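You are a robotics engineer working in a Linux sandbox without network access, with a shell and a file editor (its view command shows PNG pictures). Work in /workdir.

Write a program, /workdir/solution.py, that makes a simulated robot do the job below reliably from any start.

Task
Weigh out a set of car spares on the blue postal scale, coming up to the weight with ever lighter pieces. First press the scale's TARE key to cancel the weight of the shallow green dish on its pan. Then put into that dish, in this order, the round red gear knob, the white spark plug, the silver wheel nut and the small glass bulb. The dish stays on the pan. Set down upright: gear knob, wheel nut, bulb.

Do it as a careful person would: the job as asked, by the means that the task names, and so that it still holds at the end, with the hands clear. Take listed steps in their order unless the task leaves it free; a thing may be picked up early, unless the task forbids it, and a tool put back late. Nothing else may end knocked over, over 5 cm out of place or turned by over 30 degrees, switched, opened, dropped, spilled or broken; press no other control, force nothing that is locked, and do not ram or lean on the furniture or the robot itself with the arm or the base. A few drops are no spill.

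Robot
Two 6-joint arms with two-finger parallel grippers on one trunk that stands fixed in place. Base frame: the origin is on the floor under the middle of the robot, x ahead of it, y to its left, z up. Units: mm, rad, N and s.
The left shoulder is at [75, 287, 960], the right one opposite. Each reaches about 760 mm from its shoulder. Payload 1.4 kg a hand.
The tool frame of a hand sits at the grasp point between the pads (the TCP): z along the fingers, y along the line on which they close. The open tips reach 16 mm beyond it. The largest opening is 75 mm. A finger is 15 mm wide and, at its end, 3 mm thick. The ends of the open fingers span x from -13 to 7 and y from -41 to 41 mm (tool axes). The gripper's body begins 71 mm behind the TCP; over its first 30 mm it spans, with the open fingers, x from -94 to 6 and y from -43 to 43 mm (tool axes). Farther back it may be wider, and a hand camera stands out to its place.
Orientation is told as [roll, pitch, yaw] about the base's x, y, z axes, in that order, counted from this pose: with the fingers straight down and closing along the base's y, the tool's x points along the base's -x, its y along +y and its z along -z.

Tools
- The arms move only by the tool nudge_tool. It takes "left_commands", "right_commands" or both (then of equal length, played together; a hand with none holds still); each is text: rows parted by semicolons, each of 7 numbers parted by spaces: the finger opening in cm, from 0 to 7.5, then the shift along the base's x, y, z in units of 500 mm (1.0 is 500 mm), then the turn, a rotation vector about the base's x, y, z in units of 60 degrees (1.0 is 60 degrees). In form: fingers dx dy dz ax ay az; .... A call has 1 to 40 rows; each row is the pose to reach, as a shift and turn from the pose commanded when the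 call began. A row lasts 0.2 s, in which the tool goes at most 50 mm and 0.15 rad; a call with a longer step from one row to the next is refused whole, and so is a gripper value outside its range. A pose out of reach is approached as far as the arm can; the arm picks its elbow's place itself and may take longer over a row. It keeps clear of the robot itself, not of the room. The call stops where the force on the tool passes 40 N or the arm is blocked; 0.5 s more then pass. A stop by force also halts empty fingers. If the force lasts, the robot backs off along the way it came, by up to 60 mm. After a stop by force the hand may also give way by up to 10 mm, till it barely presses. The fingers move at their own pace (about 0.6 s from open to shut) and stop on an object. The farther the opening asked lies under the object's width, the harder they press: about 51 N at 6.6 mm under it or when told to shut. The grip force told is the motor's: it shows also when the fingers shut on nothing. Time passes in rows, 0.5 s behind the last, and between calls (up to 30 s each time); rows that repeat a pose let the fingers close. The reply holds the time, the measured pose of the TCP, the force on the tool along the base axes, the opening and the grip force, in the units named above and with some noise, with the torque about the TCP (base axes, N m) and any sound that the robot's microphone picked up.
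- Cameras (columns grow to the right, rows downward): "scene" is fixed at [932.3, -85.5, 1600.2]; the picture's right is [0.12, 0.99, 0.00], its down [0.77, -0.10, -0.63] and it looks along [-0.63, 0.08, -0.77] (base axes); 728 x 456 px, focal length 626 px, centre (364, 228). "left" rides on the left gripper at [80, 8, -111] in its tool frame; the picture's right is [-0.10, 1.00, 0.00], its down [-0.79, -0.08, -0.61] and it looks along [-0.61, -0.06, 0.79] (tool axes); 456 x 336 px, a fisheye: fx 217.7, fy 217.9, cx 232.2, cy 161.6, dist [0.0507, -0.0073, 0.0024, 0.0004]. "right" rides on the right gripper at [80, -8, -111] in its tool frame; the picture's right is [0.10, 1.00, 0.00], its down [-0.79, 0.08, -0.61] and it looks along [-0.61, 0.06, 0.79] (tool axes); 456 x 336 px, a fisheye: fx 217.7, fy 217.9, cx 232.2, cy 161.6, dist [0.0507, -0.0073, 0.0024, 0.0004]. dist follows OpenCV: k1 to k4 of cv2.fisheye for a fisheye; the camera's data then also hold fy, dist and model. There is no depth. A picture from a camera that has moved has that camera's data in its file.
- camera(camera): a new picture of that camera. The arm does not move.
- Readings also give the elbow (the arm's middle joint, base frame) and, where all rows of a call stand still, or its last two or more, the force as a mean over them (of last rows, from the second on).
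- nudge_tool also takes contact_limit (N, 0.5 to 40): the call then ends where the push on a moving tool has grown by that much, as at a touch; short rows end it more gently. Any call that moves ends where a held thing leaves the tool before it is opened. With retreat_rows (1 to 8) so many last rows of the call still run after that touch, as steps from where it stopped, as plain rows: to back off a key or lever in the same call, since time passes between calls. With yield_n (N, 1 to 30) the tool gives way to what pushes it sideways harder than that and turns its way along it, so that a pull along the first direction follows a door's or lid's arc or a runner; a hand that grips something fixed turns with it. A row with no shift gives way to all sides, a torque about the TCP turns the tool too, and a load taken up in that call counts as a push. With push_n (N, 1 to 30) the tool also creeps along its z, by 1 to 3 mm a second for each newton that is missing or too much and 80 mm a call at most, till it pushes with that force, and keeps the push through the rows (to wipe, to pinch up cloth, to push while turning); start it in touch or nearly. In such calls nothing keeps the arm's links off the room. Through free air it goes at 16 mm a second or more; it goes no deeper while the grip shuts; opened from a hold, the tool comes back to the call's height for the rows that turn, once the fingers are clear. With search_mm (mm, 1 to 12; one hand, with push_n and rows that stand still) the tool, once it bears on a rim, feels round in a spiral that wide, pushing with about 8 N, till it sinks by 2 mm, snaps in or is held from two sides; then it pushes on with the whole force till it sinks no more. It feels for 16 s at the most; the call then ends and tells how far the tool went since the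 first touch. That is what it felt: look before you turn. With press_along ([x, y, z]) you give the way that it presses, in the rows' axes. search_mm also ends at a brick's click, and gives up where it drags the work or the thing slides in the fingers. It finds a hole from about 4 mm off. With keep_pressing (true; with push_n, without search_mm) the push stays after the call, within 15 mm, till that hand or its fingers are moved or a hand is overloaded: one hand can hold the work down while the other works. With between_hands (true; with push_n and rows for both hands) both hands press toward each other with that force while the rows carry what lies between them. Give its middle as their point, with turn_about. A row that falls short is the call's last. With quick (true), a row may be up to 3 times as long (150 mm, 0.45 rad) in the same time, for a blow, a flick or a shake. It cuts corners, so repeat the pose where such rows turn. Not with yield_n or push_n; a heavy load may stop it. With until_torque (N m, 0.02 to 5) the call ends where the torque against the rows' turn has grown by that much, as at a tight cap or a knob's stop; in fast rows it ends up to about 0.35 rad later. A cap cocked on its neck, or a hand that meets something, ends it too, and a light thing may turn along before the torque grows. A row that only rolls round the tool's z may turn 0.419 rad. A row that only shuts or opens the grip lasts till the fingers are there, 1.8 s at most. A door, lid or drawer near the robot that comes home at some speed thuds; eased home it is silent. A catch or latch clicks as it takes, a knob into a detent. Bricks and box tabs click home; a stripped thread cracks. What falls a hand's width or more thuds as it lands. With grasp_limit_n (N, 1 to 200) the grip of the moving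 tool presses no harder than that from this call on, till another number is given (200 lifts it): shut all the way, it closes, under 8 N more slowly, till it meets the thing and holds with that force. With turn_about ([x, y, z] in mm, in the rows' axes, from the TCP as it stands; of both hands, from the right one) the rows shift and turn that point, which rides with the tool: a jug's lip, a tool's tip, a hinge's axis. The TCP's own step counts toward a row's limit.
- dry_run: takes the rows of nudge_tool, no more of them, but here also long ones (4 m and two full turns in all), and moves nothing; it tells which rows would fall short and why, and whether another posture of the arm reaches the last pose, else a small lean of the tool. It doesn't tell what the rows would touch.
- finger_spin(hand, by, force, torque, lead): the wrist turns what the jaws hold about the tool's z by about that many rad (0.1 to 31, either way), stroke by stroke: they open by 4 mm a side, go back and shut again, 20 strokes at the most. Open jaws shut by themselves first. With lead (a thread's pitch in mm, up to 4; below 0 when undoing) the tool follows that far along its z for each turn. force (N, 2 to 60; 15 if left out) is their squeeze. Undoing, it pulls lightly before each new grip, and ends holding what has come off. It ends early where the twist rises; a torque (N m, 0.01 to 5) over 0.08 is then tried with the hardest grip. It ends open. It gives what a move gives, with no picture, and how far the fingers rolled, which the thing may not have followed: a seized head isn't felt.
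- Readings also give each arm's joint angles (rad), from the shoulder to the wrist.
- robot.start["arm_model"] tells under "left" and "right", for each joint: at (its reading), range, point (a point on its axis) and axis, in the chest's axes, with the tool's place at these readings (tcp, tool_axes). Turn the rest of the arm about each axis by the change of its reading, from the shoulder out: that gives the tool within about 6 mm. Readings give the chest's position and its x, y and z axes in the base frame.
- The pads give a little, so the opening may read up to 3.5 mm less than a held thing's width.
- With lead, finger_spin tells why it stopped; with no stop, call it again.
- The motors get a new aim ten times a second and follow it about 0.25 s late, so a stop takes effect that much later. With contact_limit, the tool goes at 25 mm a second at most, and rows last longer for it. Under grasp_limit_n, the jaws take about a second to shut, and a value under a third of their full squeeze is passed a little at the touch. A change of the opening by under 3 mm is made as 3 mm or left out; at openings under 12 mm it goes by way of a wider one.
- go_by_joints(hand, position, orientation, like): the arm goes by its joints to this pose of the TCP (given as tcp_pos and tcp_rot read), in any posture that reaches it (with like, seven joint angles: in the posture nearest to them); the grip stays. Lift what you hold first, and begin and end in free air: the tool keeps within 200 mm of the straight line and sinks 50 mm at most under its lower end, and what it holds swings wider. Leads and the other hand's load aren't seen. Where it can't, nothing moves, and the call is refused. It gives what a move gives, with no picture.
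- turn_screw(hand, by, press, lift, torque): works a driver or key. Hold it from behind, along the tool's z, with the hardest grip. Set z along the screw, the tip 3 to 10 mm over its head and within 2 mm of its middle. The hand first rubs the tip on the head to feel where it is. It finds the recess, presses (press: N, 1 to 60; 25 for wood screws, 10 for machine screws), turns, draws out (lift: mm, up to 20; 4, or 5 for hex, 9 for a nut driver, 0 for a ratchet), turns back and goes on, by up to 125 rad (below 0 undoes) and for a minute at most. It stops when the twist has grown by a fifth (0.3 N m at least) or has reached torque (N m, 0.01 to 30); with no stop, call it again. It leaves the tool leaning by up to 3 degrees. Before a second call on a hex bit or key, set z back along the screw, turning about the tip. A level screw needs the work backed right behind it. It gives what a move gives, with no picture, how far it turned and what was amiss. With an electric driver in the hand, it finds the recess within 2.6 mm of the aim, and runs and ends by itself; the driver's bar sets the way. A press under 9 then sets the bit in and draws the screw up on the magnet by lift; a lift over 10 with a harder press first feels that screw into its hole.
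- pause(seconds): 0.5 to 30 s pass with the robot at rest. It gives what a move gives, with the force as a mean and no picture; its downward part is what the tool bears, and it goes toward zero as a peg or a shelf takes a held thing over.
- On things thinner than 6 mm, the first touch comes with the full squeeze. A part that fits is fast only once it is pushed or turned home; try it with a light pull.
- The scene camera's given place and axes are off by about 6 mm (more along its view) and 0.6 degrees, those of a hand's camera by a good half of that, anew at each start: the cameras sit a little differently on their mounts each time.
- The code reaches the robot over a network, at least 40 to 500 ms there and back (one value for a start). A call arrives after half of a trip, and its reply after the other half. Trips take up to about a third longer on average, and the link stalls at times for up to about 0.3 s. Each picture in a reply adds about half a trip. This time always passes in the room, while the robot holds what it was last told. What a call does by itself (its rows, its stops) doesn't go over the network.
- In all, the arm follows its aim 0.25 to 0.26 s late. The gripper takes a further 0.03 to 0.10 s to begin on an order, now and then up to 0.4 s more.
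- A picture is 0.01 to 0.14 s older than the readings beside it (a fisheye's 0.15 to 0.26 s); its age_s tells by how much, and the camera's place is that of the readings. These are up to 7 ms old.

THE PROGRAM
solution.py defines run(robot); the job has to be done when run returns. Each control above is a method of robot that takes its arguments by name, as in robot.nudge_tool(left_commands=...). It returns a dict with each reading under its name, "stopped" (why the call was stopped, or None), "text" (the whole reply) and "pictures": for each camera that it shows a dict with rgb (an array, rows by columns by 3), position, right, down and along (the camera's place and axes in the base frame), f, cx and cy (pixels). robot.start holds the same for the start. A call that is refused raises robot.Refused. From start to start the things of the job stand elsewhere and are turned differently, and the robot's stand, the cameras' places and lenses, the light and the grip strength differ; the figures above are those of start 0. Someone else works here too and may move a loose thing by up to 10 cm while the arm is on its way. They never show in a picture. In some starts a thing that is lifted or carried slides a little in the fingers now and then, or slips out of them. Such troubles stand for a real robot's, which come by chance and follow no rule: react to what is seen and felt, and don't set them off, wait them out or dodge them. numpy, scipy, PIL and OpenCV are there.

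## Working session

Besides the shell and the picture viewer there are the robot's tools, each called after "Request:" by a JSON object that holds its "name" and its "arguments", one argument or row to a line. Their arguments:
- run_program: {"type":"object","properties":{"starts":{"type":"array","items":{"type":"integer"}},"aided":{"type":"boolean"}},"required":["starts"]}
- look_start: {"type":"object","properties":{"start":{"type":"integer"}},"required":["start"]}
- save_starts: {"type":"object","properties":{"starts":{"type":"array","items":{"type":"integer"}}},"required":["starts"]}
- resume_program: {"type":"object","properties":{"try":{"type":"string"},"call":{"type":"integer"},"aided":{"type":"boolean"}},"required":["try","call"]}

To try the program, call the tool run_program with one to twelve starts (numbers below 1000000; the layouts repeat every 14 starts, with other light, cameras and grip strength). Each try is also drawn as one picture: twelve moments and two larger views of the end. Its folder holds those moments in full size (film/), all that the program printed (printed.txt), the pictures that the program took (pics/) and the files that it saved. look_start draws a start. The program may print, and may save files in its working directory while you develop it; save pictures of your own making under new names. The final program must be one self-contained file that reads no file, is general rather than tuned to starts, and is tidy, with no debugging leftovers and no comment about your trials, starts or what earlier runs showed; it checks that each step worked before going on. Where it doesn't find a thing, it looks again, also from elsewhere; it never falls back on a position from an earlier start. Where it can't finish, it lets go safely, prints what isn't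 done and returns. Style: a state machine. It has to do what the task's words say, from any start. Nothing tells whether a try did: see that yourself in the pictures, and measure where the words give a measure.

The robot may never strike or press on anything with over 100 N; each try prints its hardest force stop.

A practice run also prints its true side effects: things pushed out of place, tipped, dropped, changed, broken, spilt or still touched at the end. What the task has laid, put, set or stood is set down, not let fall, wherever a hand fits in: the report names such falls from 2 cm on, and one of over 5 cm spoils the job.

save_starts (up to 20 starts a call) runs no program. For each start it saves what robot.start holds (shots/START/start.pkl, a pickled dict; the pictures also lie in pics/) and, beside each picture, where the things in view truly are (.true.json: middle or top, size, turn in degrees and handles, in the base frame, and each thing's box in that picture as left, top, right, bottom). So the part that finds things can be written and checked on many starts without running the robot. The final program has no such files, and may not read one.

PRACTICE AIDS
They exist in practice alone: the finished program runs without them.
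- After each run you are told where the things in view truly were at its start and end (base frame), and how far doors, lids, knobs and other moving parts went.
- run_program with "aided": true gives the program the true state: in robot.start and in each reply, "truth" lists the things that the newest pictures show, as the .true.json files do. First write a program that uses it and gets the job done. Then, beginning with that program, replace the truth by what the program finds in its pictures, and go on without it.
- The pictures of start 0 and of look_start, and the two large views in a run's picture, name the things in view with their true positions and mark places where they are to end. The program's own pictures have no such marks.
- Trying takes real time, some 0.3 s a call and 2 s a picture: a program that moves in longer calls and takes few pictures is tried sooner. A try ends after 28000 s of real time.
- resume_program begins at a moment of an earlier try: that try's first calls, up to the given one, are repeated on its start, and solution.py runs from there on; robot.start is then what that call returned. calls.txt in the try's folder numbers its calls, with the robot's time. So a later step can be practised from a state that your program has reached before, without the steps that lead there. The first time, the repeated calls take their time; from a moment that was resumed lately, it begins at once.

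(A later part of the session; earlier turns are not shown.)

```bash
cd /workdir && ls && cat build.sh && cat dev/res.sh && wc -l src/* && cat src/e_job.py
```

```text
__pycache__
build.sh
cache
cache_fix.pkl
cache_scene.pkl
cache_tips.pkl
dev
final_v036.py
pics
runs
shots
solution.py
src
src_v015
src_v016
src_v017
src_v020
src_v023
src_v024
src_v031
src_v032
src_v033
src_v034
src_v035
src_v043
src_v045
src_v050
start0
trace.txt
#!/bin/bash
cd /workdir; cat src/[a-e]_*.py > solution.py; [ "$1" = final ] || cat dev/hook.py $1 >> solution.py; python3 -m py_compile solution.py && wc -l solution.py
#!/bin/bash
cd /workdir; (cat dev/resume.py; echo "RUN,CALL='/workdir/runs/$1',$2") > /tmp/r.py; ./build.sh /tmp/r.py
  225 src/a_shapes.py
  503 src/b_vision.py
  143 src/b_world.py
  336 src/c_arm.py
  394 src/d_plan.py
  466 src/e_job.py
 2067 total


# ---------------------------------------------------------------- the job

# Where to look for what is missing, measured from the dish, or else from the middle of the desk.
VIEWPOINTS = [(-60, 220, 0), (-60, -220, 0), (-20, 0, 0), (-60, 400, 0), (-60, -400, 0),
              (80, 180, 0), (80, -180, 0)]
WITHIN_REACH = Pose(np.array([520.0, 0.0, DISH_FLOOR]), np.eye(3))


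class GiveUp(Exception):
    """The job cannot be finished."""


class Job:
    """The state machine: each state is a method that returns the next one."""

    def __init__(self, robot):
        self.robot = robot
        self.troubles = (Hindered, robot.Refused, ValueError, cv2.error)
        self.arms = [Arm(robot, side) for side in ("left", "right")]
        self.desk = Desk()
        self.planner = Planner(self.desk, self.arms)
        self.tries = Counter()
        self.tared = False
        self.placed = set()       # the spares that have been set down in the dish
        self.stranded = set()     # those that have fallen in it, where no hand can get at them
        self.arm = None           # the one at work; the other is parked
        self.kind = None          # the spare that is being dealt with
        self.setting = None       # the plan for it
        self.held = None          # its pose in the hand
        self.roll = 0             # the sense, along its y, in which it has to be rolled back

    def run(self):
        state = self.survey
        while state:
            try:
                state = state()
            except self.troubles as trouble:
                print(f"{state.__name__}: {trouble}")
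                state = self.recover
            except GiveUp as reason:
                print(f"Giving up: {reason}")
                state = self.finish

    # -- what is known

    def undone(self):
        return [kind for kind in SPARES if kind not in self.stranded
                and not (kind in self.placed and self.desk.in_place(kind))]

    def count(self, what, most):
        self.tries[what] += 1
        if self.tries[what] > most:
            raise GiveUp(f"too many tries to {what}")
        return self.tries[what]

    def grip_pose(self):
        return self.setting.grip.hand(self.desk.things[self.kind])

    # -- seeing

    def look(self, sought=None):
        """A view from the working hand, blind to the spares in front of what is sought."""
        view, things = self.arm.look(), self.desk.things
        for kind in sorted(things, key=lambda kind: norm(things[kind].p - view.pose.p)):
            if kind is sought:
                break
            if view.visible(things[kind].place(kind.points)).any():
                view.hide(kind, things[kind], 3)
        if self.held:
            view.hide(self.kind, self.arm.pose.times(self.held), 3)
        return view

    def sight_dish(self, needed=True):
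        """Correct the working hand's pose by the dish; returns the view."""
        view, dish = self.look(), self.desk.dish

        def fit(poses, covariance):
            state, covariance, share = fit_dish(view, dish, poses, covariance)
            return state if share > 0.4 else None, covariance

        seen = self.arm.fix(view, dish, (0.5, 0.4 * DEG), fit)
        if needed and not seen:
            raise Hindered("the dish is not where it was")
        self.desk.dish = seen or dish
        return view

    def spot(self, view):
        """Find the spare in a view from the working hand, near where it should be."""
        kind, desk = self.kind, self.desk
        sighting = desk.find(view, kind, desk.things[kind].p, 150 if kind is KNOB else 35)
        if not sighting:
            desk.lose(kind)
            raise Hindered(f"the {kind.name} is not where it was")
        return sighting

    def sight_thing(self):
        """Correct the poses of hand and spare by one another; tells whether it has been moved."""
        arm, kind, known = self.arm, self.kind, self.desk.things[self.kind]
        view = self.look(kind)
        seen, resting = self.spot(view)
        turned = seen.R[:, 2] @ known.R[:, 2] < 0.9
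        moved = turned or norm(seen.p - known.p) > (20 if arm.landmark is known else 35)
        self.desk.turns[kind] += turned

        def fit(poses, covariance):
            return fit_sighting(view, seen, poses, covariance, 0.008 if kind is KNOB else 0.04)

        self.desk.things[kind] = arm.fix(view, resting if moved else known,
                                         (20 if moved else 4, 30 * DEG), fit)
        return moved

    # -- moving

    def bulk(self, arm):
        """Spheres round a hand and what it holds."""
        spheres = hand_spheres(max(arm.width, arm.opening))
        holding = self.held and arm is self.arm
        return np.vstack([self.kind.spheres(self.held), spheres]) if holding else spheres

    def travel(self, arm, goal):
        if self.desk.dish is None:
            return arm.move(goal)
        margin, pace = (20, 25) if self.held else (30, 45)
        arm.follow(route(arm, goal, self.bulk(arm), Surroundings(self.desk), margin), pace)

    def go_over(self, pose, shift):
        arm = self.arm
        self.travel(arm, hover(arm, pose, shift, self.bulk(arm), Surroundings(self.desk)))

    def poise(self, pose):
        arm = self.arm
        self.travel(arm, swing_start(arm, pose, self.bulk(arm), Surroundings(self.desk)))

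    def park(self, arm):
        goal = Pose(arm.offset + [225, 290 * arm.sign, 1000], TOOL_DOWN @ arm.twist)
        if norm(arm.pose.p - goal.p) > 40:
            self.travel(arm, goal)

    def overlook(self, place):
        """Give the working hand's camera a wide view of a place; tells whether it got there."""
        arm = self.arm
        twist, lean = grid([0, 30, -30, 60, -60, 90, -90], np.arange(5, 26, 5))
        R = tool_axes(arm.outward(place) + twist * DEG, lean * DEG)
        p = place - R @ [-105, 0, 145]
        fit = (arm.inverse(p, R)[1] > 0.2) & (norm(p - arm.pivots[0]) > 170)
        if fit.any():
            self.travel(arm, Pose(p[fit][0], R[fit][0]))
        return fit.any()

    def employ(self, arm):
        """Make this the working arm. If it is new, it takes its bearings, and True is returned."""
        other, = set(self.arms) - {arm}
        self.park(other)
        self.arm, arm.opening = arm, OPEN
        if arm.landmark or not self.desk.dish or not self.overlook(self.desk.dish.p):
            return False
        self.sight_dish()
        arm.set_fingers(0.0)
        self.overlook(self.desk.dish.p)
        self.sight_dish(needed=False)
        if not other.landmark:
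            self.desk.base = other.offset = arm.offset * [1, 1, 0]
        arm.opening = OPEN
        return True

    def draw_back(self):
        """Let go of what the fingers are shut on, and raise them clear of everything."""
        arm = self.arm
        if arm.holds():
            arm.set_fingers(min(OPEN, arm.width + 14))
        arm.rise(TABLE + 110 - arm.pose.p[2])

    # -- the states

    def survey(self):
        """With the hands out of the way, find the dish and the spares with the scene camera."""
        if self.arm:
            self.park(self.arm)
        view = View(self.robot.camera(camera="scene")["pictures"]["scene"])
        self.desk.survey(view)
        if self.desk.dish is None:
            return self.seek
        return self.plan if self.tared else self.tare

    def seek(self):
        """Look with a hand's camera, each time elsewhere, for what the scene camera misses."""
        desk, kind = self.desk, self.kind
        places = (desk.dish or WITHIN_REACH).place(VIEWPOINTS)
        attempt = self.count(f"find the {kind.name if kind else 'dish'}", 2 * len(places))
        place = desk.hints.pop(kind, places[(attempt - 1) % len(places)])
        self.employ(min(self.arms, key=lambda arm: norm(arm.pivots[0] - place)))
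        self.overlook(place)
        view = self.look(kind)
        if desk.dish is None:
            desk.dish = locate_dish(view)
        elif sighting := desk.find(view, kind, place, 170):
            desk.things[kind] = sighting[1]
            return self.plan
        return self.survey

    def tare(self):
        """Press the TARE key with shut fingers, and see that the display then shows zero."""
        force = (10, 18, 28, 30, 30)[self.count("tare the scale", 5) - 1]
        if not (way := self.planner.key_press()):
            raise GiveUp("the TARE key is out of reach")
        (arm, R), desk = way, self.desk

        def over_key(height):
            tip = R @ FINGERTIP * [1, 1, 0] - UP * tip_depth(R, 0)
            return Pose(desk.dish.place(TARE_KEY) - tip + height * UP, R)

        self.employ(arm)
        self.go_over(over_key(0), 60 * UP)
        self.sight_dish()
        arm.set_fingers(0.0)
        arm.move(over_key(15), pace=15)
        self.sight_dish(needed=False)
        arm.move(over_key(3), pace=6)
        arm.press(force)
        arm.move(over_key(25), tolerance=4)
        self.robot.pause(seconds=2)
        text = read_display(self.sight_dish(needed=False), desk.dish)
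        if text is None or text > ZERO_TEXT:
            self.overlook(desk.dish.p)
            text = read_display(self.sight_dish(), desk.dish)
        self.tared = text is not None and text <= ZERO_TEXT
        return self.plan if self.tared else self.tare

    def plan(self):
        """Choose arm, grip and place for the next spare."""
        if not self.undone():
            return self.finish
        kind, *later = self.undone()
        for sought in self.undone():
            if sought not in self.desk.things and (
                    sought is kind or self.tries[f"find the {sought.name}"] < 5):
                self.kind = sought
                return self.seek
        self.kind = kind
        self.count(f"plan for the {kind.name}", 20)
        grips = self.planner.grips(kind)
        self.setting = self.planner.choose(kind, grips, later)
        limit = grips[0].cost - 20 if self.setting else UNFIT
        if limit > 0 and (not self.setting or kind in self.desk.upset):
            self.setting = best_of(self.planner.slides(kind), limit) or self.setting
        return self.approach if self.setting else self.make_room

    def make_room(self):
        """No grip fits: look at the spare again, then draw a neighbour aside, or leave it be."""
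        kind, things = self.kind, self.desk.things
        attempt = self.count(f"get at the {kind.name}", 7)
        if attempt > 4 and self.desk.in_dish(kind):
            print(f"The {kind.name} has fallen in the dish, and no hand fits in to set it anew.")
            self.stranded.add(kind)
            return self.plan
        for other in self.undone()[1:] if attempt > 1 else ():
            near = other in things and norm(things[other].p - things[kind].p) < 70
            if near and (slide := best_of(self.planner.slides(other))):
                self.kind, self.setting = other, slide
                return self.approach
        self.desk.lose(kind)
        return self.seek

    def approach(self):
        """Go over the spare and look at it; plan anew if it is not as the plan took it to be."""
        if self.employ(self.setting.grip.arm):
            return self.plan
        planned = self.grip_pose()
        self.planner.failed.append((self.arm, planned))
        self.go_over(planned, 85 * unit(UP - planned.R[:, 2]))
        moved = self.sight_thing()
        self.planner.failed.pop()
        turned = norm(turn_vector(self.grip_pose().R @ planned.R.T)) > 12 * DEG
        if moved or turned or self.kind not in self.undone():
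            return self.plan
        if self.setting.way is not None:
            return self.slide
        return self.descend if self.arm.reaches(self.grip_pose()) else self.plan

    def slide(self):
        """Pinch a spare that is hemmed in, and draw it along the table into the open."""
        arm, kind, desk, way = self.arm, self.kind, self.desk, self.setting.way
        self.planner.failed.append((arm, self.grip_pose()))
        arm.set_fingers(self.setting.opening)
        arm.come_down(self.grip_pose().shifted(RUN_IN * way), [54, 40])
        if self.sight_thing():
            self.draw_back()
            return self.plan
        pinch = self.grip_pose()
        arm.touch_down(pinch.shifted(RUN_IN * way), 20)
        arm.rests_on(TABLE)
        desk.upset.add(kind)
        arm.move(pinch.shifted(2 * UP), pace=6, tolerance=3)
        arm.set_fingers(0.0, BULB.force)
        arm.check_hold()
        desk.things[kind] = desk.take(kind).shifted(RUN_OUT * way)
        arm.move(pinch.shifted(RUN_OUT * way + 3 * UP), pace=10)
        arm.sink(TABLE - 10)
        arm.set_fingers(self.setting.opening)
        arm.rise(45)
        return self.inspect

    def descend(self):
        """Bring the open fingers round the spare, looking on the way."""
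        arm, kind = self.arm, self.kind
        self.planner.failed.append((arm, self.grip_pose()))
        arm.set_fingers(self.setting.grip.opening)
        arm.come_down(self.grip_pose(), [54, 32 if kind is KNOB else 25])
        for attempt in range(5):
            if self.sight_thing():
                self.draw_back()
                return self.plan
            goal, level = self.grip_pose(), self.desk.level_at(self.desk.things[kind].p)
            leeway = np.array([1 if kind is KNOB else 2, 2.5, 14 if level in LEDGES else 3.5])
            miss = np.abs((arm.pose.p - goal.p) @ attitude(bearing(goal.R[:, 1])))
            if (miss < leeway + 0.5 * attempt).all():
                return self.close
            if kind is KNOB:
                arm.move(goal, pace=8, tolerance=1.5)
            else:
                arm.touch_down(goal, 20)
                if level not in LEDGES:
                    arm.rests_on(level)
        raise Hindered(f"the fingers do not line up with the {kind.name}")

    def close(self):
        """Grip the spare, and feel that it is between the pads."""
        arm, kind = self.arm, self.kind
        arm.set_fingers(0.0, kind.force)
        if not -5 < arm.width - kind.width < 3.5:
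            self.desk.upset.add(kind)
            self.desk.lose(kind)
            raise Hindered(f"the fingers closed to {arm.width:.0f} mm on the {kind.name}")
        self.planner.failed.pop()
        self.placed.discard(kind)
        thing = self.desk.take(kind)
        rolled = kind is BULB and arm.width > ROLLED_WIDTH and self.tries["roll it back"] < 3
        self.roll = rolled * np.sign(thing.local(self.desk.origins.get(kind, thing.p))[1])
        self.desk.origins[kind], held = thing.p, arm.pose.inverse().times(thing)
        squared = turn_about([0.0, 1.0, 0.0], np.arctan2(held.R[0, 2], held.R[2, 2]))
        self.held = Pose(held.p * [1, 0, 1], held.R if kind is KNOB else squared)
        self.tries["set it down"], self.planner.blocked = 0, []
        return self.aim

    def aim(self):
        """Choose the place for the spare as it lies in the hand; failing that, its old one."""
        grip, (before, _) = replace(self.setting.grip, held=self.held), self.desk.taken[self.kind]
        later = [kind for kind in self.undone() if kind is not self.kind]
        hopeful = self.count("set it down", 7) < 5
        self.setting = hopeful and (self.roll and best_of(self.planner.rollings(grip, self.roll))
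                                    or self.planner.choose(self.kind, [grip], later))
        if not self.setting:
            level = self.desk.level_at(before.p)
            self.setting = Setting(grip, grip.hand(before), level, grip.opening, last_resort=True)
        return self.carry

    def carry(self):
        """Lift the spare and take it over its place."""
        arm = self.arm
        arm.rise(min(20, DISH_FLOOR + 90 - arm.pose.p[2]))
        arm.check_hold()
        self.poise(self.setting.hand)
        arm.check_hold()
        return self.set_down

    def set_down(self):
        """Lower the spare till it rests, let go and draw back."""
        arm, kind, setting = self.arm, self.kind, self.setting
        if setting.level > TABLE:
            self.sight_dish()
            if arm.reaches(setting.hand):
                arm.come_down(setting.hand, [40, 14])
                self.sight_dish(needed=False)
        if not arm.reaches(setting.hand) and not setting.last_resort:
            return self.aim
        arm.touch_down(setting.hand, 30)
        arm.check_hold()
        resting = self.desk.at_rest(kind, arm.pose.times(self.held))
        early = arm.pose.p[2] > setting.hand.p[2] + 6
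        if early and not setting.last_resort and not self.planner.blocked:
            # With nothing near that could hold it up, the spare has merely slid in the fingers.
            below = np.r_[arm.pose.p[:2], setting.hand.p[2]]
            spheres = carried(self.bulk(arm), below[None], arm.pose.R[None])
            if Surroundings(self.desk).gap(spheres, setting.level) < 3:
                raise Hindered(f"the {kind.name} came down on something")
        self.desk.things[kind], self.held = resting, None
        self.placed.add(kind)
        arm.set_fingers(setting.opening)
        arm.rise(45)
        return self.roll_back if setting.rolling else self.inspect

    def roll_back(self):
        """Take the bulb by its ends and turn it right way up; the next grip tells if it is."""
        arm, (first, last) = self.arm, self.setting.rolling
        self.tries["roll it back"] += 1
        self.desk.origins[BULB] = self.desk.things[BULB].place([0, 100 * self.roll, 0])
        arm.opening = OPEN
        self.poise(first)
        arm.touch_down(first, 20)
        arm.set_fingers(0.0, BULB.force)
        arm.rise(20)
        arm.check_hold()
        self.poise(last)
        arm.touch_down(last.shifted(12 * UP), 30)
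        arm.set_fingers(OPEN)
        arm.rise(45)
        return self.inspect

    def inspect(self):
        """See from close by how the spare has come to rest."""
        self.desk.things[self.kind] = self.spot(self.look(self.kind))[1]
        if self.desk.in_place(self.kind):
            self.desk.upset.discard(self.kind)
        return self.survey

    def review(self):
        """After a bump, raise the held spare and see where those near its place are now."""
        arm, desk = self.arm, self.desk
        arm.rise(40)
        self.sight_dish(needed=False)
        for kind, pose in desk.things.items():
            if norm(pose.p - self.setting.hand.p) < 90:
                desk.upset.add(kind)
                if sighting := desk.find(self.look(kind), kind, pose.p, 50):
                    desk.things[kind] = sighting[1]
        return self.aim

    def recover(self):
        """Draw back; then aim anew if the spare is still held, or else look at everything again."""
        arm = self.arm
        self.count("recover", 36 if self.held else 30)
        if self.held and arm.holds():
            short = arm.pose.p - self.setting.hand.p
            if norm(short) < 35 and short[2] > 0:
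                # If it is held up at a second place too, the spare has slid down in the fingers.
                if self.planner.blocked:
                    self.held = self.held.shifted(-short[2] * UP @ arm.pose.R)
                self.planner.blocked.append(self.setting.hand.place(self.held.p))
                return self.review
            return self.aim
        if self.held:
            self.desk.upset.add(self.kind)
            self.desk.hints[self.kind] = np.r_[arm.pose.p[:2], self.desk.level_at(arm.pose.p)]
            self.held = None
        if arm:
            self.draw_back()
        return self.survey

    def finish(self):
        """Set down what may still be held, take the hands away, and tell what is not done."""
        steps = [partial(self.arm.sink, TABLE)] if self.held else []
        steps += [self.draw_back] if self.arm else []
        for step in steps + [partial(self.park, arm) for arm in self.arms]:
            try:
                step()
            except self.troubles as trouble:
                print(f"finish: {trouble}")
        undone = ["tare"] * (not self.tared)
        undone += [kind.name for kind in [*self.stranded, *self.undone()]]
        print("Not done: " + ", ".join(undone) if undone else "Done.")


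def run(robot):
    Job(robot).run()
```

```bash
cd /workdir && dev/res.sh 050_start352 184 && cat dev/resume.py | head -60
```

```text
2159 solution.py
# ---- take up an earlier try where it stood
_init=Job.__init__
def _init2(self,robot):
    log=_pk.load(open(RUN+'/log.pkl','rb')); now=robot.start; robot.start=log[0][2]; robot.log[0]=log[0]
    _init(self,robot); [a.take(now) for a in self.arms]; K={k.name:k for k in SPARES}; n=0; things={}
    for name,kw,r in log:
        if name in('nudge_tool','camera','pause'):
            n+=1
            if n>CALL: break
        if name=='camera' and kw['camera']=='scene': over=r['pictures']['scene']
        if name=='state' and kw['name']=='close': self.desk.taken[K[kw['kind']]]=things[K[kw['kind']]],View(over); last=K[kw['kind']]
        if name=='state' and kw['name']=='inspect': self.placed.add(K[kw['kind']])
        if name=='things': things={K[k]:Pose(*v) for k,v in kw.items()}; [self.desk.origins.setdefault(k,v.p) for k,v in things.items()]
        if name=='nudge_tool': hint=np.r_[r[next(k for k in kw if 'comm' in k)[:-9]+'_tcp_pos'][:2],TABLE]
    self.desk.things=things; self.tared=True; self.desk.upset.add(last); self.desk.hints[last]=hint
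Job.__init__=_init2
```

Request:
{"name": "resume_program", "arguments": {
  "try": "050_start352",
  "call": 184,
  "aided": true
}}

```text
start 352: the program ran to its end; ended at 1029 s after 126 calls; force stops 0; side effects: wheel nut tipped; wheel nut was let fall 4 cm into its place; picture: runs/051_start352/film.png
truly, at the start (base frame, mm): postal scale tare key middle [475.0, -63.0, 809.0], slid to -0.0 (shut 0.0, open 3.0); gear knob middle [552.0, -313.0, 804.0], turned 3.0 degrees; coin dish top [587.0, -5.0, 819.0], turned 1.0 degrees; spark plug middle [606.0, -154.0, 789.0], turned -39.0 degrees; wheel nut middle [511.0, 272.0, 793.0], turned -51.0 degrees; tail lamp bulb middle [567.0, 138.0, 790.0], turned 25.0 degrees; postal scale middle [560.0, -6.0, 798.0], turned -89.0 degrees; coin dish middle [587.0, -5.0, 822.0], turned 1.0 degrees
truly, at the end (base frame, mm): postal scale tare key middle [475.0, -63.0, 809.0], slid to -0.0 (shut 0.0, open 3.0); gear knob middle [642.0, -31.0, 844.0], turned 18.0 degrees; coin dish top [587.0, -5.0, 819.0], turned 1.0 degrees; spark plug middle [590.0, -6.0, 829.0], turned -45.0 degrees; wheel nut middle [552.0, 106.0, 790.0], turned 103.0 degrees; tail lamp bulb middle [527.0, 233.0, 790.0], turned 32.0 degrees
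truly, parts that move: postal scale tare key slides from 0 (shut) to 3 (open) mm: -0 at the start, -0 to 3 on the way, -0 at the end
descend: the hand met nothing to rest on
approach: the wheel nut is not where it was
slide: the hand met nothing to rest on
approach: the wheel nut is not where it was
Giving up: too many tries to plan for the wheel nut
Not done: wheel nut, bulb
```

```bash
cd /workdir && cat dev/tr.sh && dev/tr.sh 051_start352 | tail -70
```

```text
#!/bin/bash
# compact trace
for d in runs/$1; do echo "== $d"; sed -E 's/^\[([0-9]+)\] t=[0-9]+ (\w+) .*/\1:\2/; s/ +/ /g; s/stopped=None//' $d/trace.txt | tr '\n' ' ' | sed -E 's/ ([0-9]+:plan)/\n\1/g' | head -${2:-40}; echo; done
== runs/051_start352
0:survey fit 0.86 fit 0.62 fit 0.65 fit 0.48
1:plan  l h-56 l38 o41 [514. 125. 790.]>h-90 l-38 c15/35 at [-90. 360. -28.] 1:approach dish 0.88 dish 0.95
6:plan  l h-56 l38 o41 [514. 125. 790.]>h-90 l-38 c16/36 at [-90. 360. -28.] 6:approach fit 0.53
8:plan  l SLIDE h-90 l8 o75 [553. 138. 790.]>h-90 l7 c63/63 at [-37. 199. -30.] 8:approach fit 0.57
10:plan  l SLIDE h-60 l8 o75 [546. 142. 789.]>h-60 l7 c16/16 at [-41. 205. -31.] 10:approach fit 0.55
12:plan  l SLIDE h-60 l8 o75 [546. 143. 789.]>h-60 l7 c15/15 at [-41. 206. -31.] 12:approach fit 0.52 14:slide fit 0.54 rest [ 1.1 -0.5 1.1] width 17.7 30:inspect fit 0.54 31:survey fit 0.86 fit 0.61 fit 0.71 fit None
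33:plan  l SLIDE h-50 l7 o75 [530. 189. 789.]>h-50 l7 c10/10 at [-65. 248. -31.] 33:approach fit 0.56
35:plan  l SLIDE h-50 l8 o75 [531. 188. 789.]>h-50 l7 c12/12 at [-65. 248. -31.] 35:approach fit 0.56
37:plan  l SLIDE h-50 l0 o75 [530. 189. 789.]>h-50 l0 c8/8 at [-66. 249. -31.] 37:approach fit 0.54 39:slide fit 0.54 rest [-1.4 -0.3 -2.3] width 17.7 55:inspect fit 0.52 56:survey fit 0.86 fit 0.61 fit 0.67 fit None
58:plan  l SLIDE h20 l15 o75 [501. 235. 789.]>h20 l15 c22/22 at [-84. 202. -31.] 58:approach fit 0.45
60:plan  l SLIDE h20 l15 o75 [500. 234. 789.]>h20 l15 c16/16 at [-85. 201. -31.] 60:approach fit 0.46
62:plan  l SLIDE h20 l15 o75 [500. 233. 789.]>h20 l15 c13/13 at [-85. 200. -31.] 62:approach fit 0.47 64:slide fit 0.45
68:plan  l h18 l15 o50 [494. 229. 789.]>h-30 l23 c28/31 at [-45. 18. 10.] 68:approach fit 0.46 70:descend fit 0.52
74:plan  l SLIDE h30 l0 o75 [497. 222. 790.]>h30 l0 c9/9 at [-88. 188. -30.] 74:approach fit 0.52
76:plan  l SLIDE h30 l30 o75 [499. 229. 789.]>h30 l30 c12/12 at [-86. 196. -31.] 76:approach fit 0.46
78:plan  l h37 l22 o50 [483. 218. 789.]>h0 l30 c9/11 at [-55. -24. 10.] 78:approach fit 0.46 80:descend fit 0.42 descend: the hand met nothing to rest on 91:recover 92:survey fit 0.85 fit 0.61 fit 0.67 fit None
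94:plan  l h22 l37 o50 [485. 219. 789.]>h0 l38 c13/14 at [-55. -24. 9.] 94:approach fit 0.51
96:plan  l h-40 l45 o41 [481. 212. 790.]>h105 l-38 c32/48 at [-90. 360. -30.] 96:approach fit None approach: the wheel nut is not where it was 98:recover 99:survey fit 0.86 fit 0.61 fit 0.67 fit None
101:plan 101:seek fit 0.53
103:plan  l SLIDE h0 l8 o75 [481. 229. 790.]>h0 l7 c11/11 at [-90. 195. -30.] 103:approach fit 0.51 105:slide fit 0.51 slide: the hand met nothing to rest on 113:recover 114:survey fit 0.86 fit 0.61 fit 0.67 fit None
116:plan  l SLIDE h10 l30 o75 [484. 229. 790.]>h10 l30 c16/16 at [-90. 194. -30.] 116:approach fit 0.54
118:plan  l h-45 l45 o50 [469. 222. 790.]>h105 l-38 c29/47 at [-90. 360. -30.] 118:approach fit None approach: the wheel nut is not where it was 120:recover 121:survey fit 0.86 fit 0.61 fit 0.67 fit None
123:plan 123:seek fit 0.55
125:plan Giving up: too many tries to plan for the wheel nut 125:finish Not done: wheel nut, bulb 
```

View /workdir/runs/051_start352/film.png

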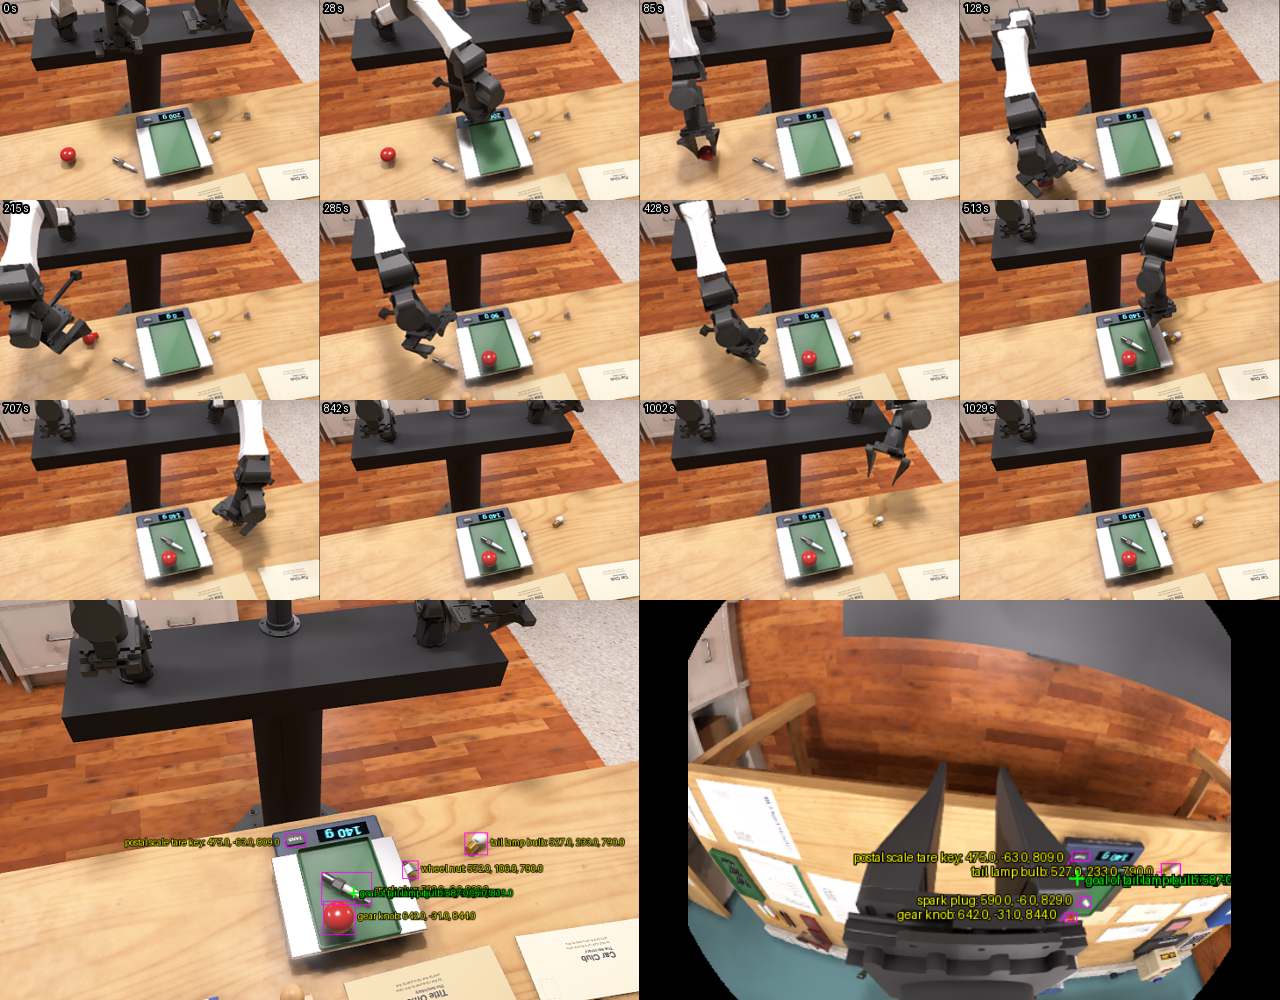

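```bash
cd /workdir && cat src/b_world.py && head -30 runs/051_start352/trace.txt | cut -c1-200 && ls runs/051_start352/pics | head -20
```

```text
# ---------------------------------------------------------------- what is where

class Desk:
    """What is known of the scale and the spares, and how pictures add to it."""

    def __init__(self):
        self.dish = None
        self.base = np.zeros(3)     # where the robot stands, as the scene camera measures places
        self.bare = None        # places where the table is free
        self.things = {}        # the pose of each spare that has been found, unless it is held
        self.upset = set()      # the spares that may have fallen, or fallen over
        self.hints = {}         # where to look first for each spare that is missing
        self.misses = []        # (spare, place) where a closer look did not find it
        self.absences = Counter()   # in how many views each has been missed since it was gripped
        self.turns = Counter()  # how often each has been seen turned otherwise than before
        self.overview = None    # the scene camera's last view
        self.taken = {}         # for each spare that was gripped: its pose, and that view, before
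        self.origins = {}       # the place from which each has come, should it have rolled

    def level_at(self, points):
        """The height of what a thing at each of these places rests on; the pan overhangs."""
        x, y, z = np.moveaxis(self.dish.local(points), -1, 0)
        areas = [(0, 75, 50), (0, 88, 63), (0, 86, np.where(z > DECK - DISH_FLOOR, 101, 86)),
                 (-28, 113, 86)]
        return np.select([(abs(x - middle) < half_x) & (abs(y) < half_y)
                          for middle, half_x, half_y in areas], [DISH_FLOOR, RIM, PAN, DECK], TABLE)

    def at_rest(self, kind, seen):
        """A spare's pose, with the height and the tilt at which it rests there."""
        tilt, height = kind.rest(seen)
        place = np.r_[seen.p[:2], self.level_at(seen.p) + height]
        return Pose(place, attitude(kind.yaw(seen), tilt))

    def in_dish(self, kind):
        ends = self.dish.local(self.things[kind].place(np.outer(kind.ends, UP)))
        return (np.abs(ends[:, :2]) < (82, 54)).all()

    def in_place(self, kind):
        return kind in self.things and self.in_dish(kind) and kind.right_way_up(self.things[kind])

    def past_scale(self, view):
        """For each pixel: 1 if it looks past the scale, else 0."""
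        return np.float32(~np.any([view.cover(self.dish.place(part)) for part in SCALE], 0))

    def guesses(self, view, kind, level, near, reach):
        """Where the colours suggest a spare on a level."""
        def allowed(points):
            x, y, _ = np.moveaxis(self.dish.local(points), -1, 0)
            return ((self.level_at(points) == level) & (abs(y) < 560)
                    & (x > -210) & (x < (400 if kind in self.upset else 190))
                    & (near is None or norm((points - near)[..., :2]) < reach))

        if level == TABLE and kind is not KNOB:
            view = view.only(self.past_scale(view))
        return search(view, kind, level, allowed)

    def find(self, view, kind, near=None, reach=None):
        """Seek a spare, all over a view or within reach of a place.

        Returns the pose that the view shows and the one at which it must rest, or None.
        """
        known, upset = self.things.get(kind), kind in self.upset
        guesses = [known] if known and view.visible(known.p) else []
        for level in (TABLE, DISH_FLOOR, *LEDGES)[:None if upset else 1 + (kind in self.taken)]:
            guesses += self.guesses(view, kind, level, near, reach)
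        best, highest = None, 0.43 if view.fisheye and not upset else 0.39
        if upset and not known:
            # The longer it stays lost, the fainter the likenesses that are followed up.
            highest = max(0.46 - 0.01 * self.absences[kind], 0.43 if view.fisheye else 0.36)
            self.absences[kind] += 1
        for guess in guesses:
            if known and min(known.R[2, 2], guess.R[2, 2]) > 0.8:
                guess = Pose(guess.p, known.R)
            for seen, score in fit_resting(view, kind, guess, upset):
                height = self.level_at(guess.p) + kind.rest(seen)[1]
                pose = self.at_rest(kind, Pose(view.on_level(view.project(seen.p), height), seen.R))
                score += self.credit(kind, Pose(guess.p, pose.R))
                score -= 0.15 * blandness(view, kind, seen) if upset else 0
                if score > highest:
                    best, highest = (seen, pose), score
        return best

    def credit(self, kind, pose):
        """How much all that was seen before speaks for a spare being at this pose."""
        known, credit = self.things.get(kind), -0.05 * (self.level_at(pose.p) in LEDGES)
        if not known:
            misses = sum(other is kind and norm(p - pose.p) < 25 for other, p in self.misses)
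            return credit - 0.03 * min(misses, 4)
        # Where views disagree on how it is turned, the one that is the surest wins in the end.
        turned = 0.04 * (1 + self.turns[kind]) * (pose.R[:, 2] @ known.R[:, 2] < 0.9)
        return credit + 0.08 - max(turned, 0.12 * ramp(norm(pose.p - known.p), 15, 45))

    def lose(self, kind):
        """Take note that a spare is not where it was thought to be."""
        self.hints[kind], self.turns[kind] = self.things.pop(kind).p, 0
        self.misses.append((kind, self.hints[kind]))

    def take(self, kind):
        """Take note that a spare has been gripped; returns where it was."""
        self.taken[kind] = self.things[kind], self.overview
        self.turns[kind] = self.absences[kind] = 0
        return self.things.pop(kind)

    def narrowed(self, view, kind):
        """For a spare that got lost: the view of its old place and of what has changed since."""
        if kind in self.things or kind not in self.taken:
            return view
        pose, earlier = self.taken[kind]
        mask = view.changes(earlier)
        mask[view.cover(self.dish.place(DISPLAY[1]), 6)] = 0
        old_place = view.cover(pose.place(kind.points), 6)
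        mask = np.where(old_place, np.maximum(view.maps["metal"], mask / 2), mask)
        view = view.only(mask)
        view.maps["metal"] = mask
        return view

    def survey(self, view):
        """Bring what is known up to date by a view of the whole desk."""
        dish = locate_dish(view, self.dish)
        if dish and (self.dish is None or norm(dish.p - self.dish.p) > 12):
            self.dish = dish
        if self.dish is None:
            return
        x, y = grid(np.arange(-170, 71, 40), np.arange(-360, 361, 60))
        spots = self.dish.place(np.c_[x, y, np.full(len(x), TABLE - DISH_FLOOR)])
        all_round = spots[:, None] + lathe([(0, 25), (0, 50)], 12)
        self.bare = spots[np.all((view.look_up("ground", all_round, 0) > 0.5)
                                 & (self.level_at(all_round) == TABLE), 1)]
        self.overview, past_scale = view, self.past_scale(view)
        for kind in (KNOB, PLUG, BULB, NUT):
            known = self.things.get(kind)
            if known and known.p[2] < DECK and not sample(past_scale, view.project(known.p)):
                continue
            if sighting := self.find(self.narrowed(view, kind), kind):
                seen, pose = sighting
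                view.hide(kind, seen, 2)
                # What a hand's camera has seen from close by is the more exact.
                if (not known or norm(pose.p - known.p) > 15 + kind.berth
                        or kind.right_way_up(known) and not kind.right_way_up(pose)):
                    self.things[kind] = pose
                self.origins.setdefault(kind, pose.p)
[0] t=0 survey 
fit 0.86
fit 0.62
fit 0.65
fit 0.48
[1] t=0 plan 
    l h-56 l38 o41 [514. 125. 790.]>h-90 l-38 c15/35 at [-90. 360. -28.]
[1] t=0 approach wheel nut
dish 0.88
dish 0.95
[6] t=557 plan wheel nut
    l h-56 l38 o41 [514. 125. 790.]>h-90 l-38 c16/36 at [-90. 360. -28.]
[6] t=557 approach wheel nut
fit 0.53
[8] t=572 plan wheel nut
    l SLIDE h-90 l8 o75 [553. 138. 790.]>h-90 l7 c63/63 at [-37. 199. -30.]
[8] t=572 approach wheel nut
fit 0.57
[10] t=579 plan wheel nut
    l SLIDE h-60 l8 o75 [546. 142. 789.]>h-60 l7 c16/16 at [-41. 205. -31.]
[10] t=579 approach wheel nut
fit 0.55
[12] t=586 plan wheel nut
    l SLIDE h-60 l8 o75 [546. 143. 789.]>h-60 l7 c15/15 at [-41. 206. -31.]
[12] t=586 approach wheel nut
fit 0.52
[14] t=593 slide wheel nut
fit 0.54
rest [ 1.1 -0.5  1.1]
width 17.7
219_scene.json
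219_scene.png
222_left.json
222_left.png
225_left.json
225_left.png
227_left.json
227_left.png
230_left.json
230_left.png
232_left.json
232_left.png
234_left.json
234_left.png
237_left.json
237_left.png
252_left.json
252_left.png
254_scene.json
254_scene.png
```

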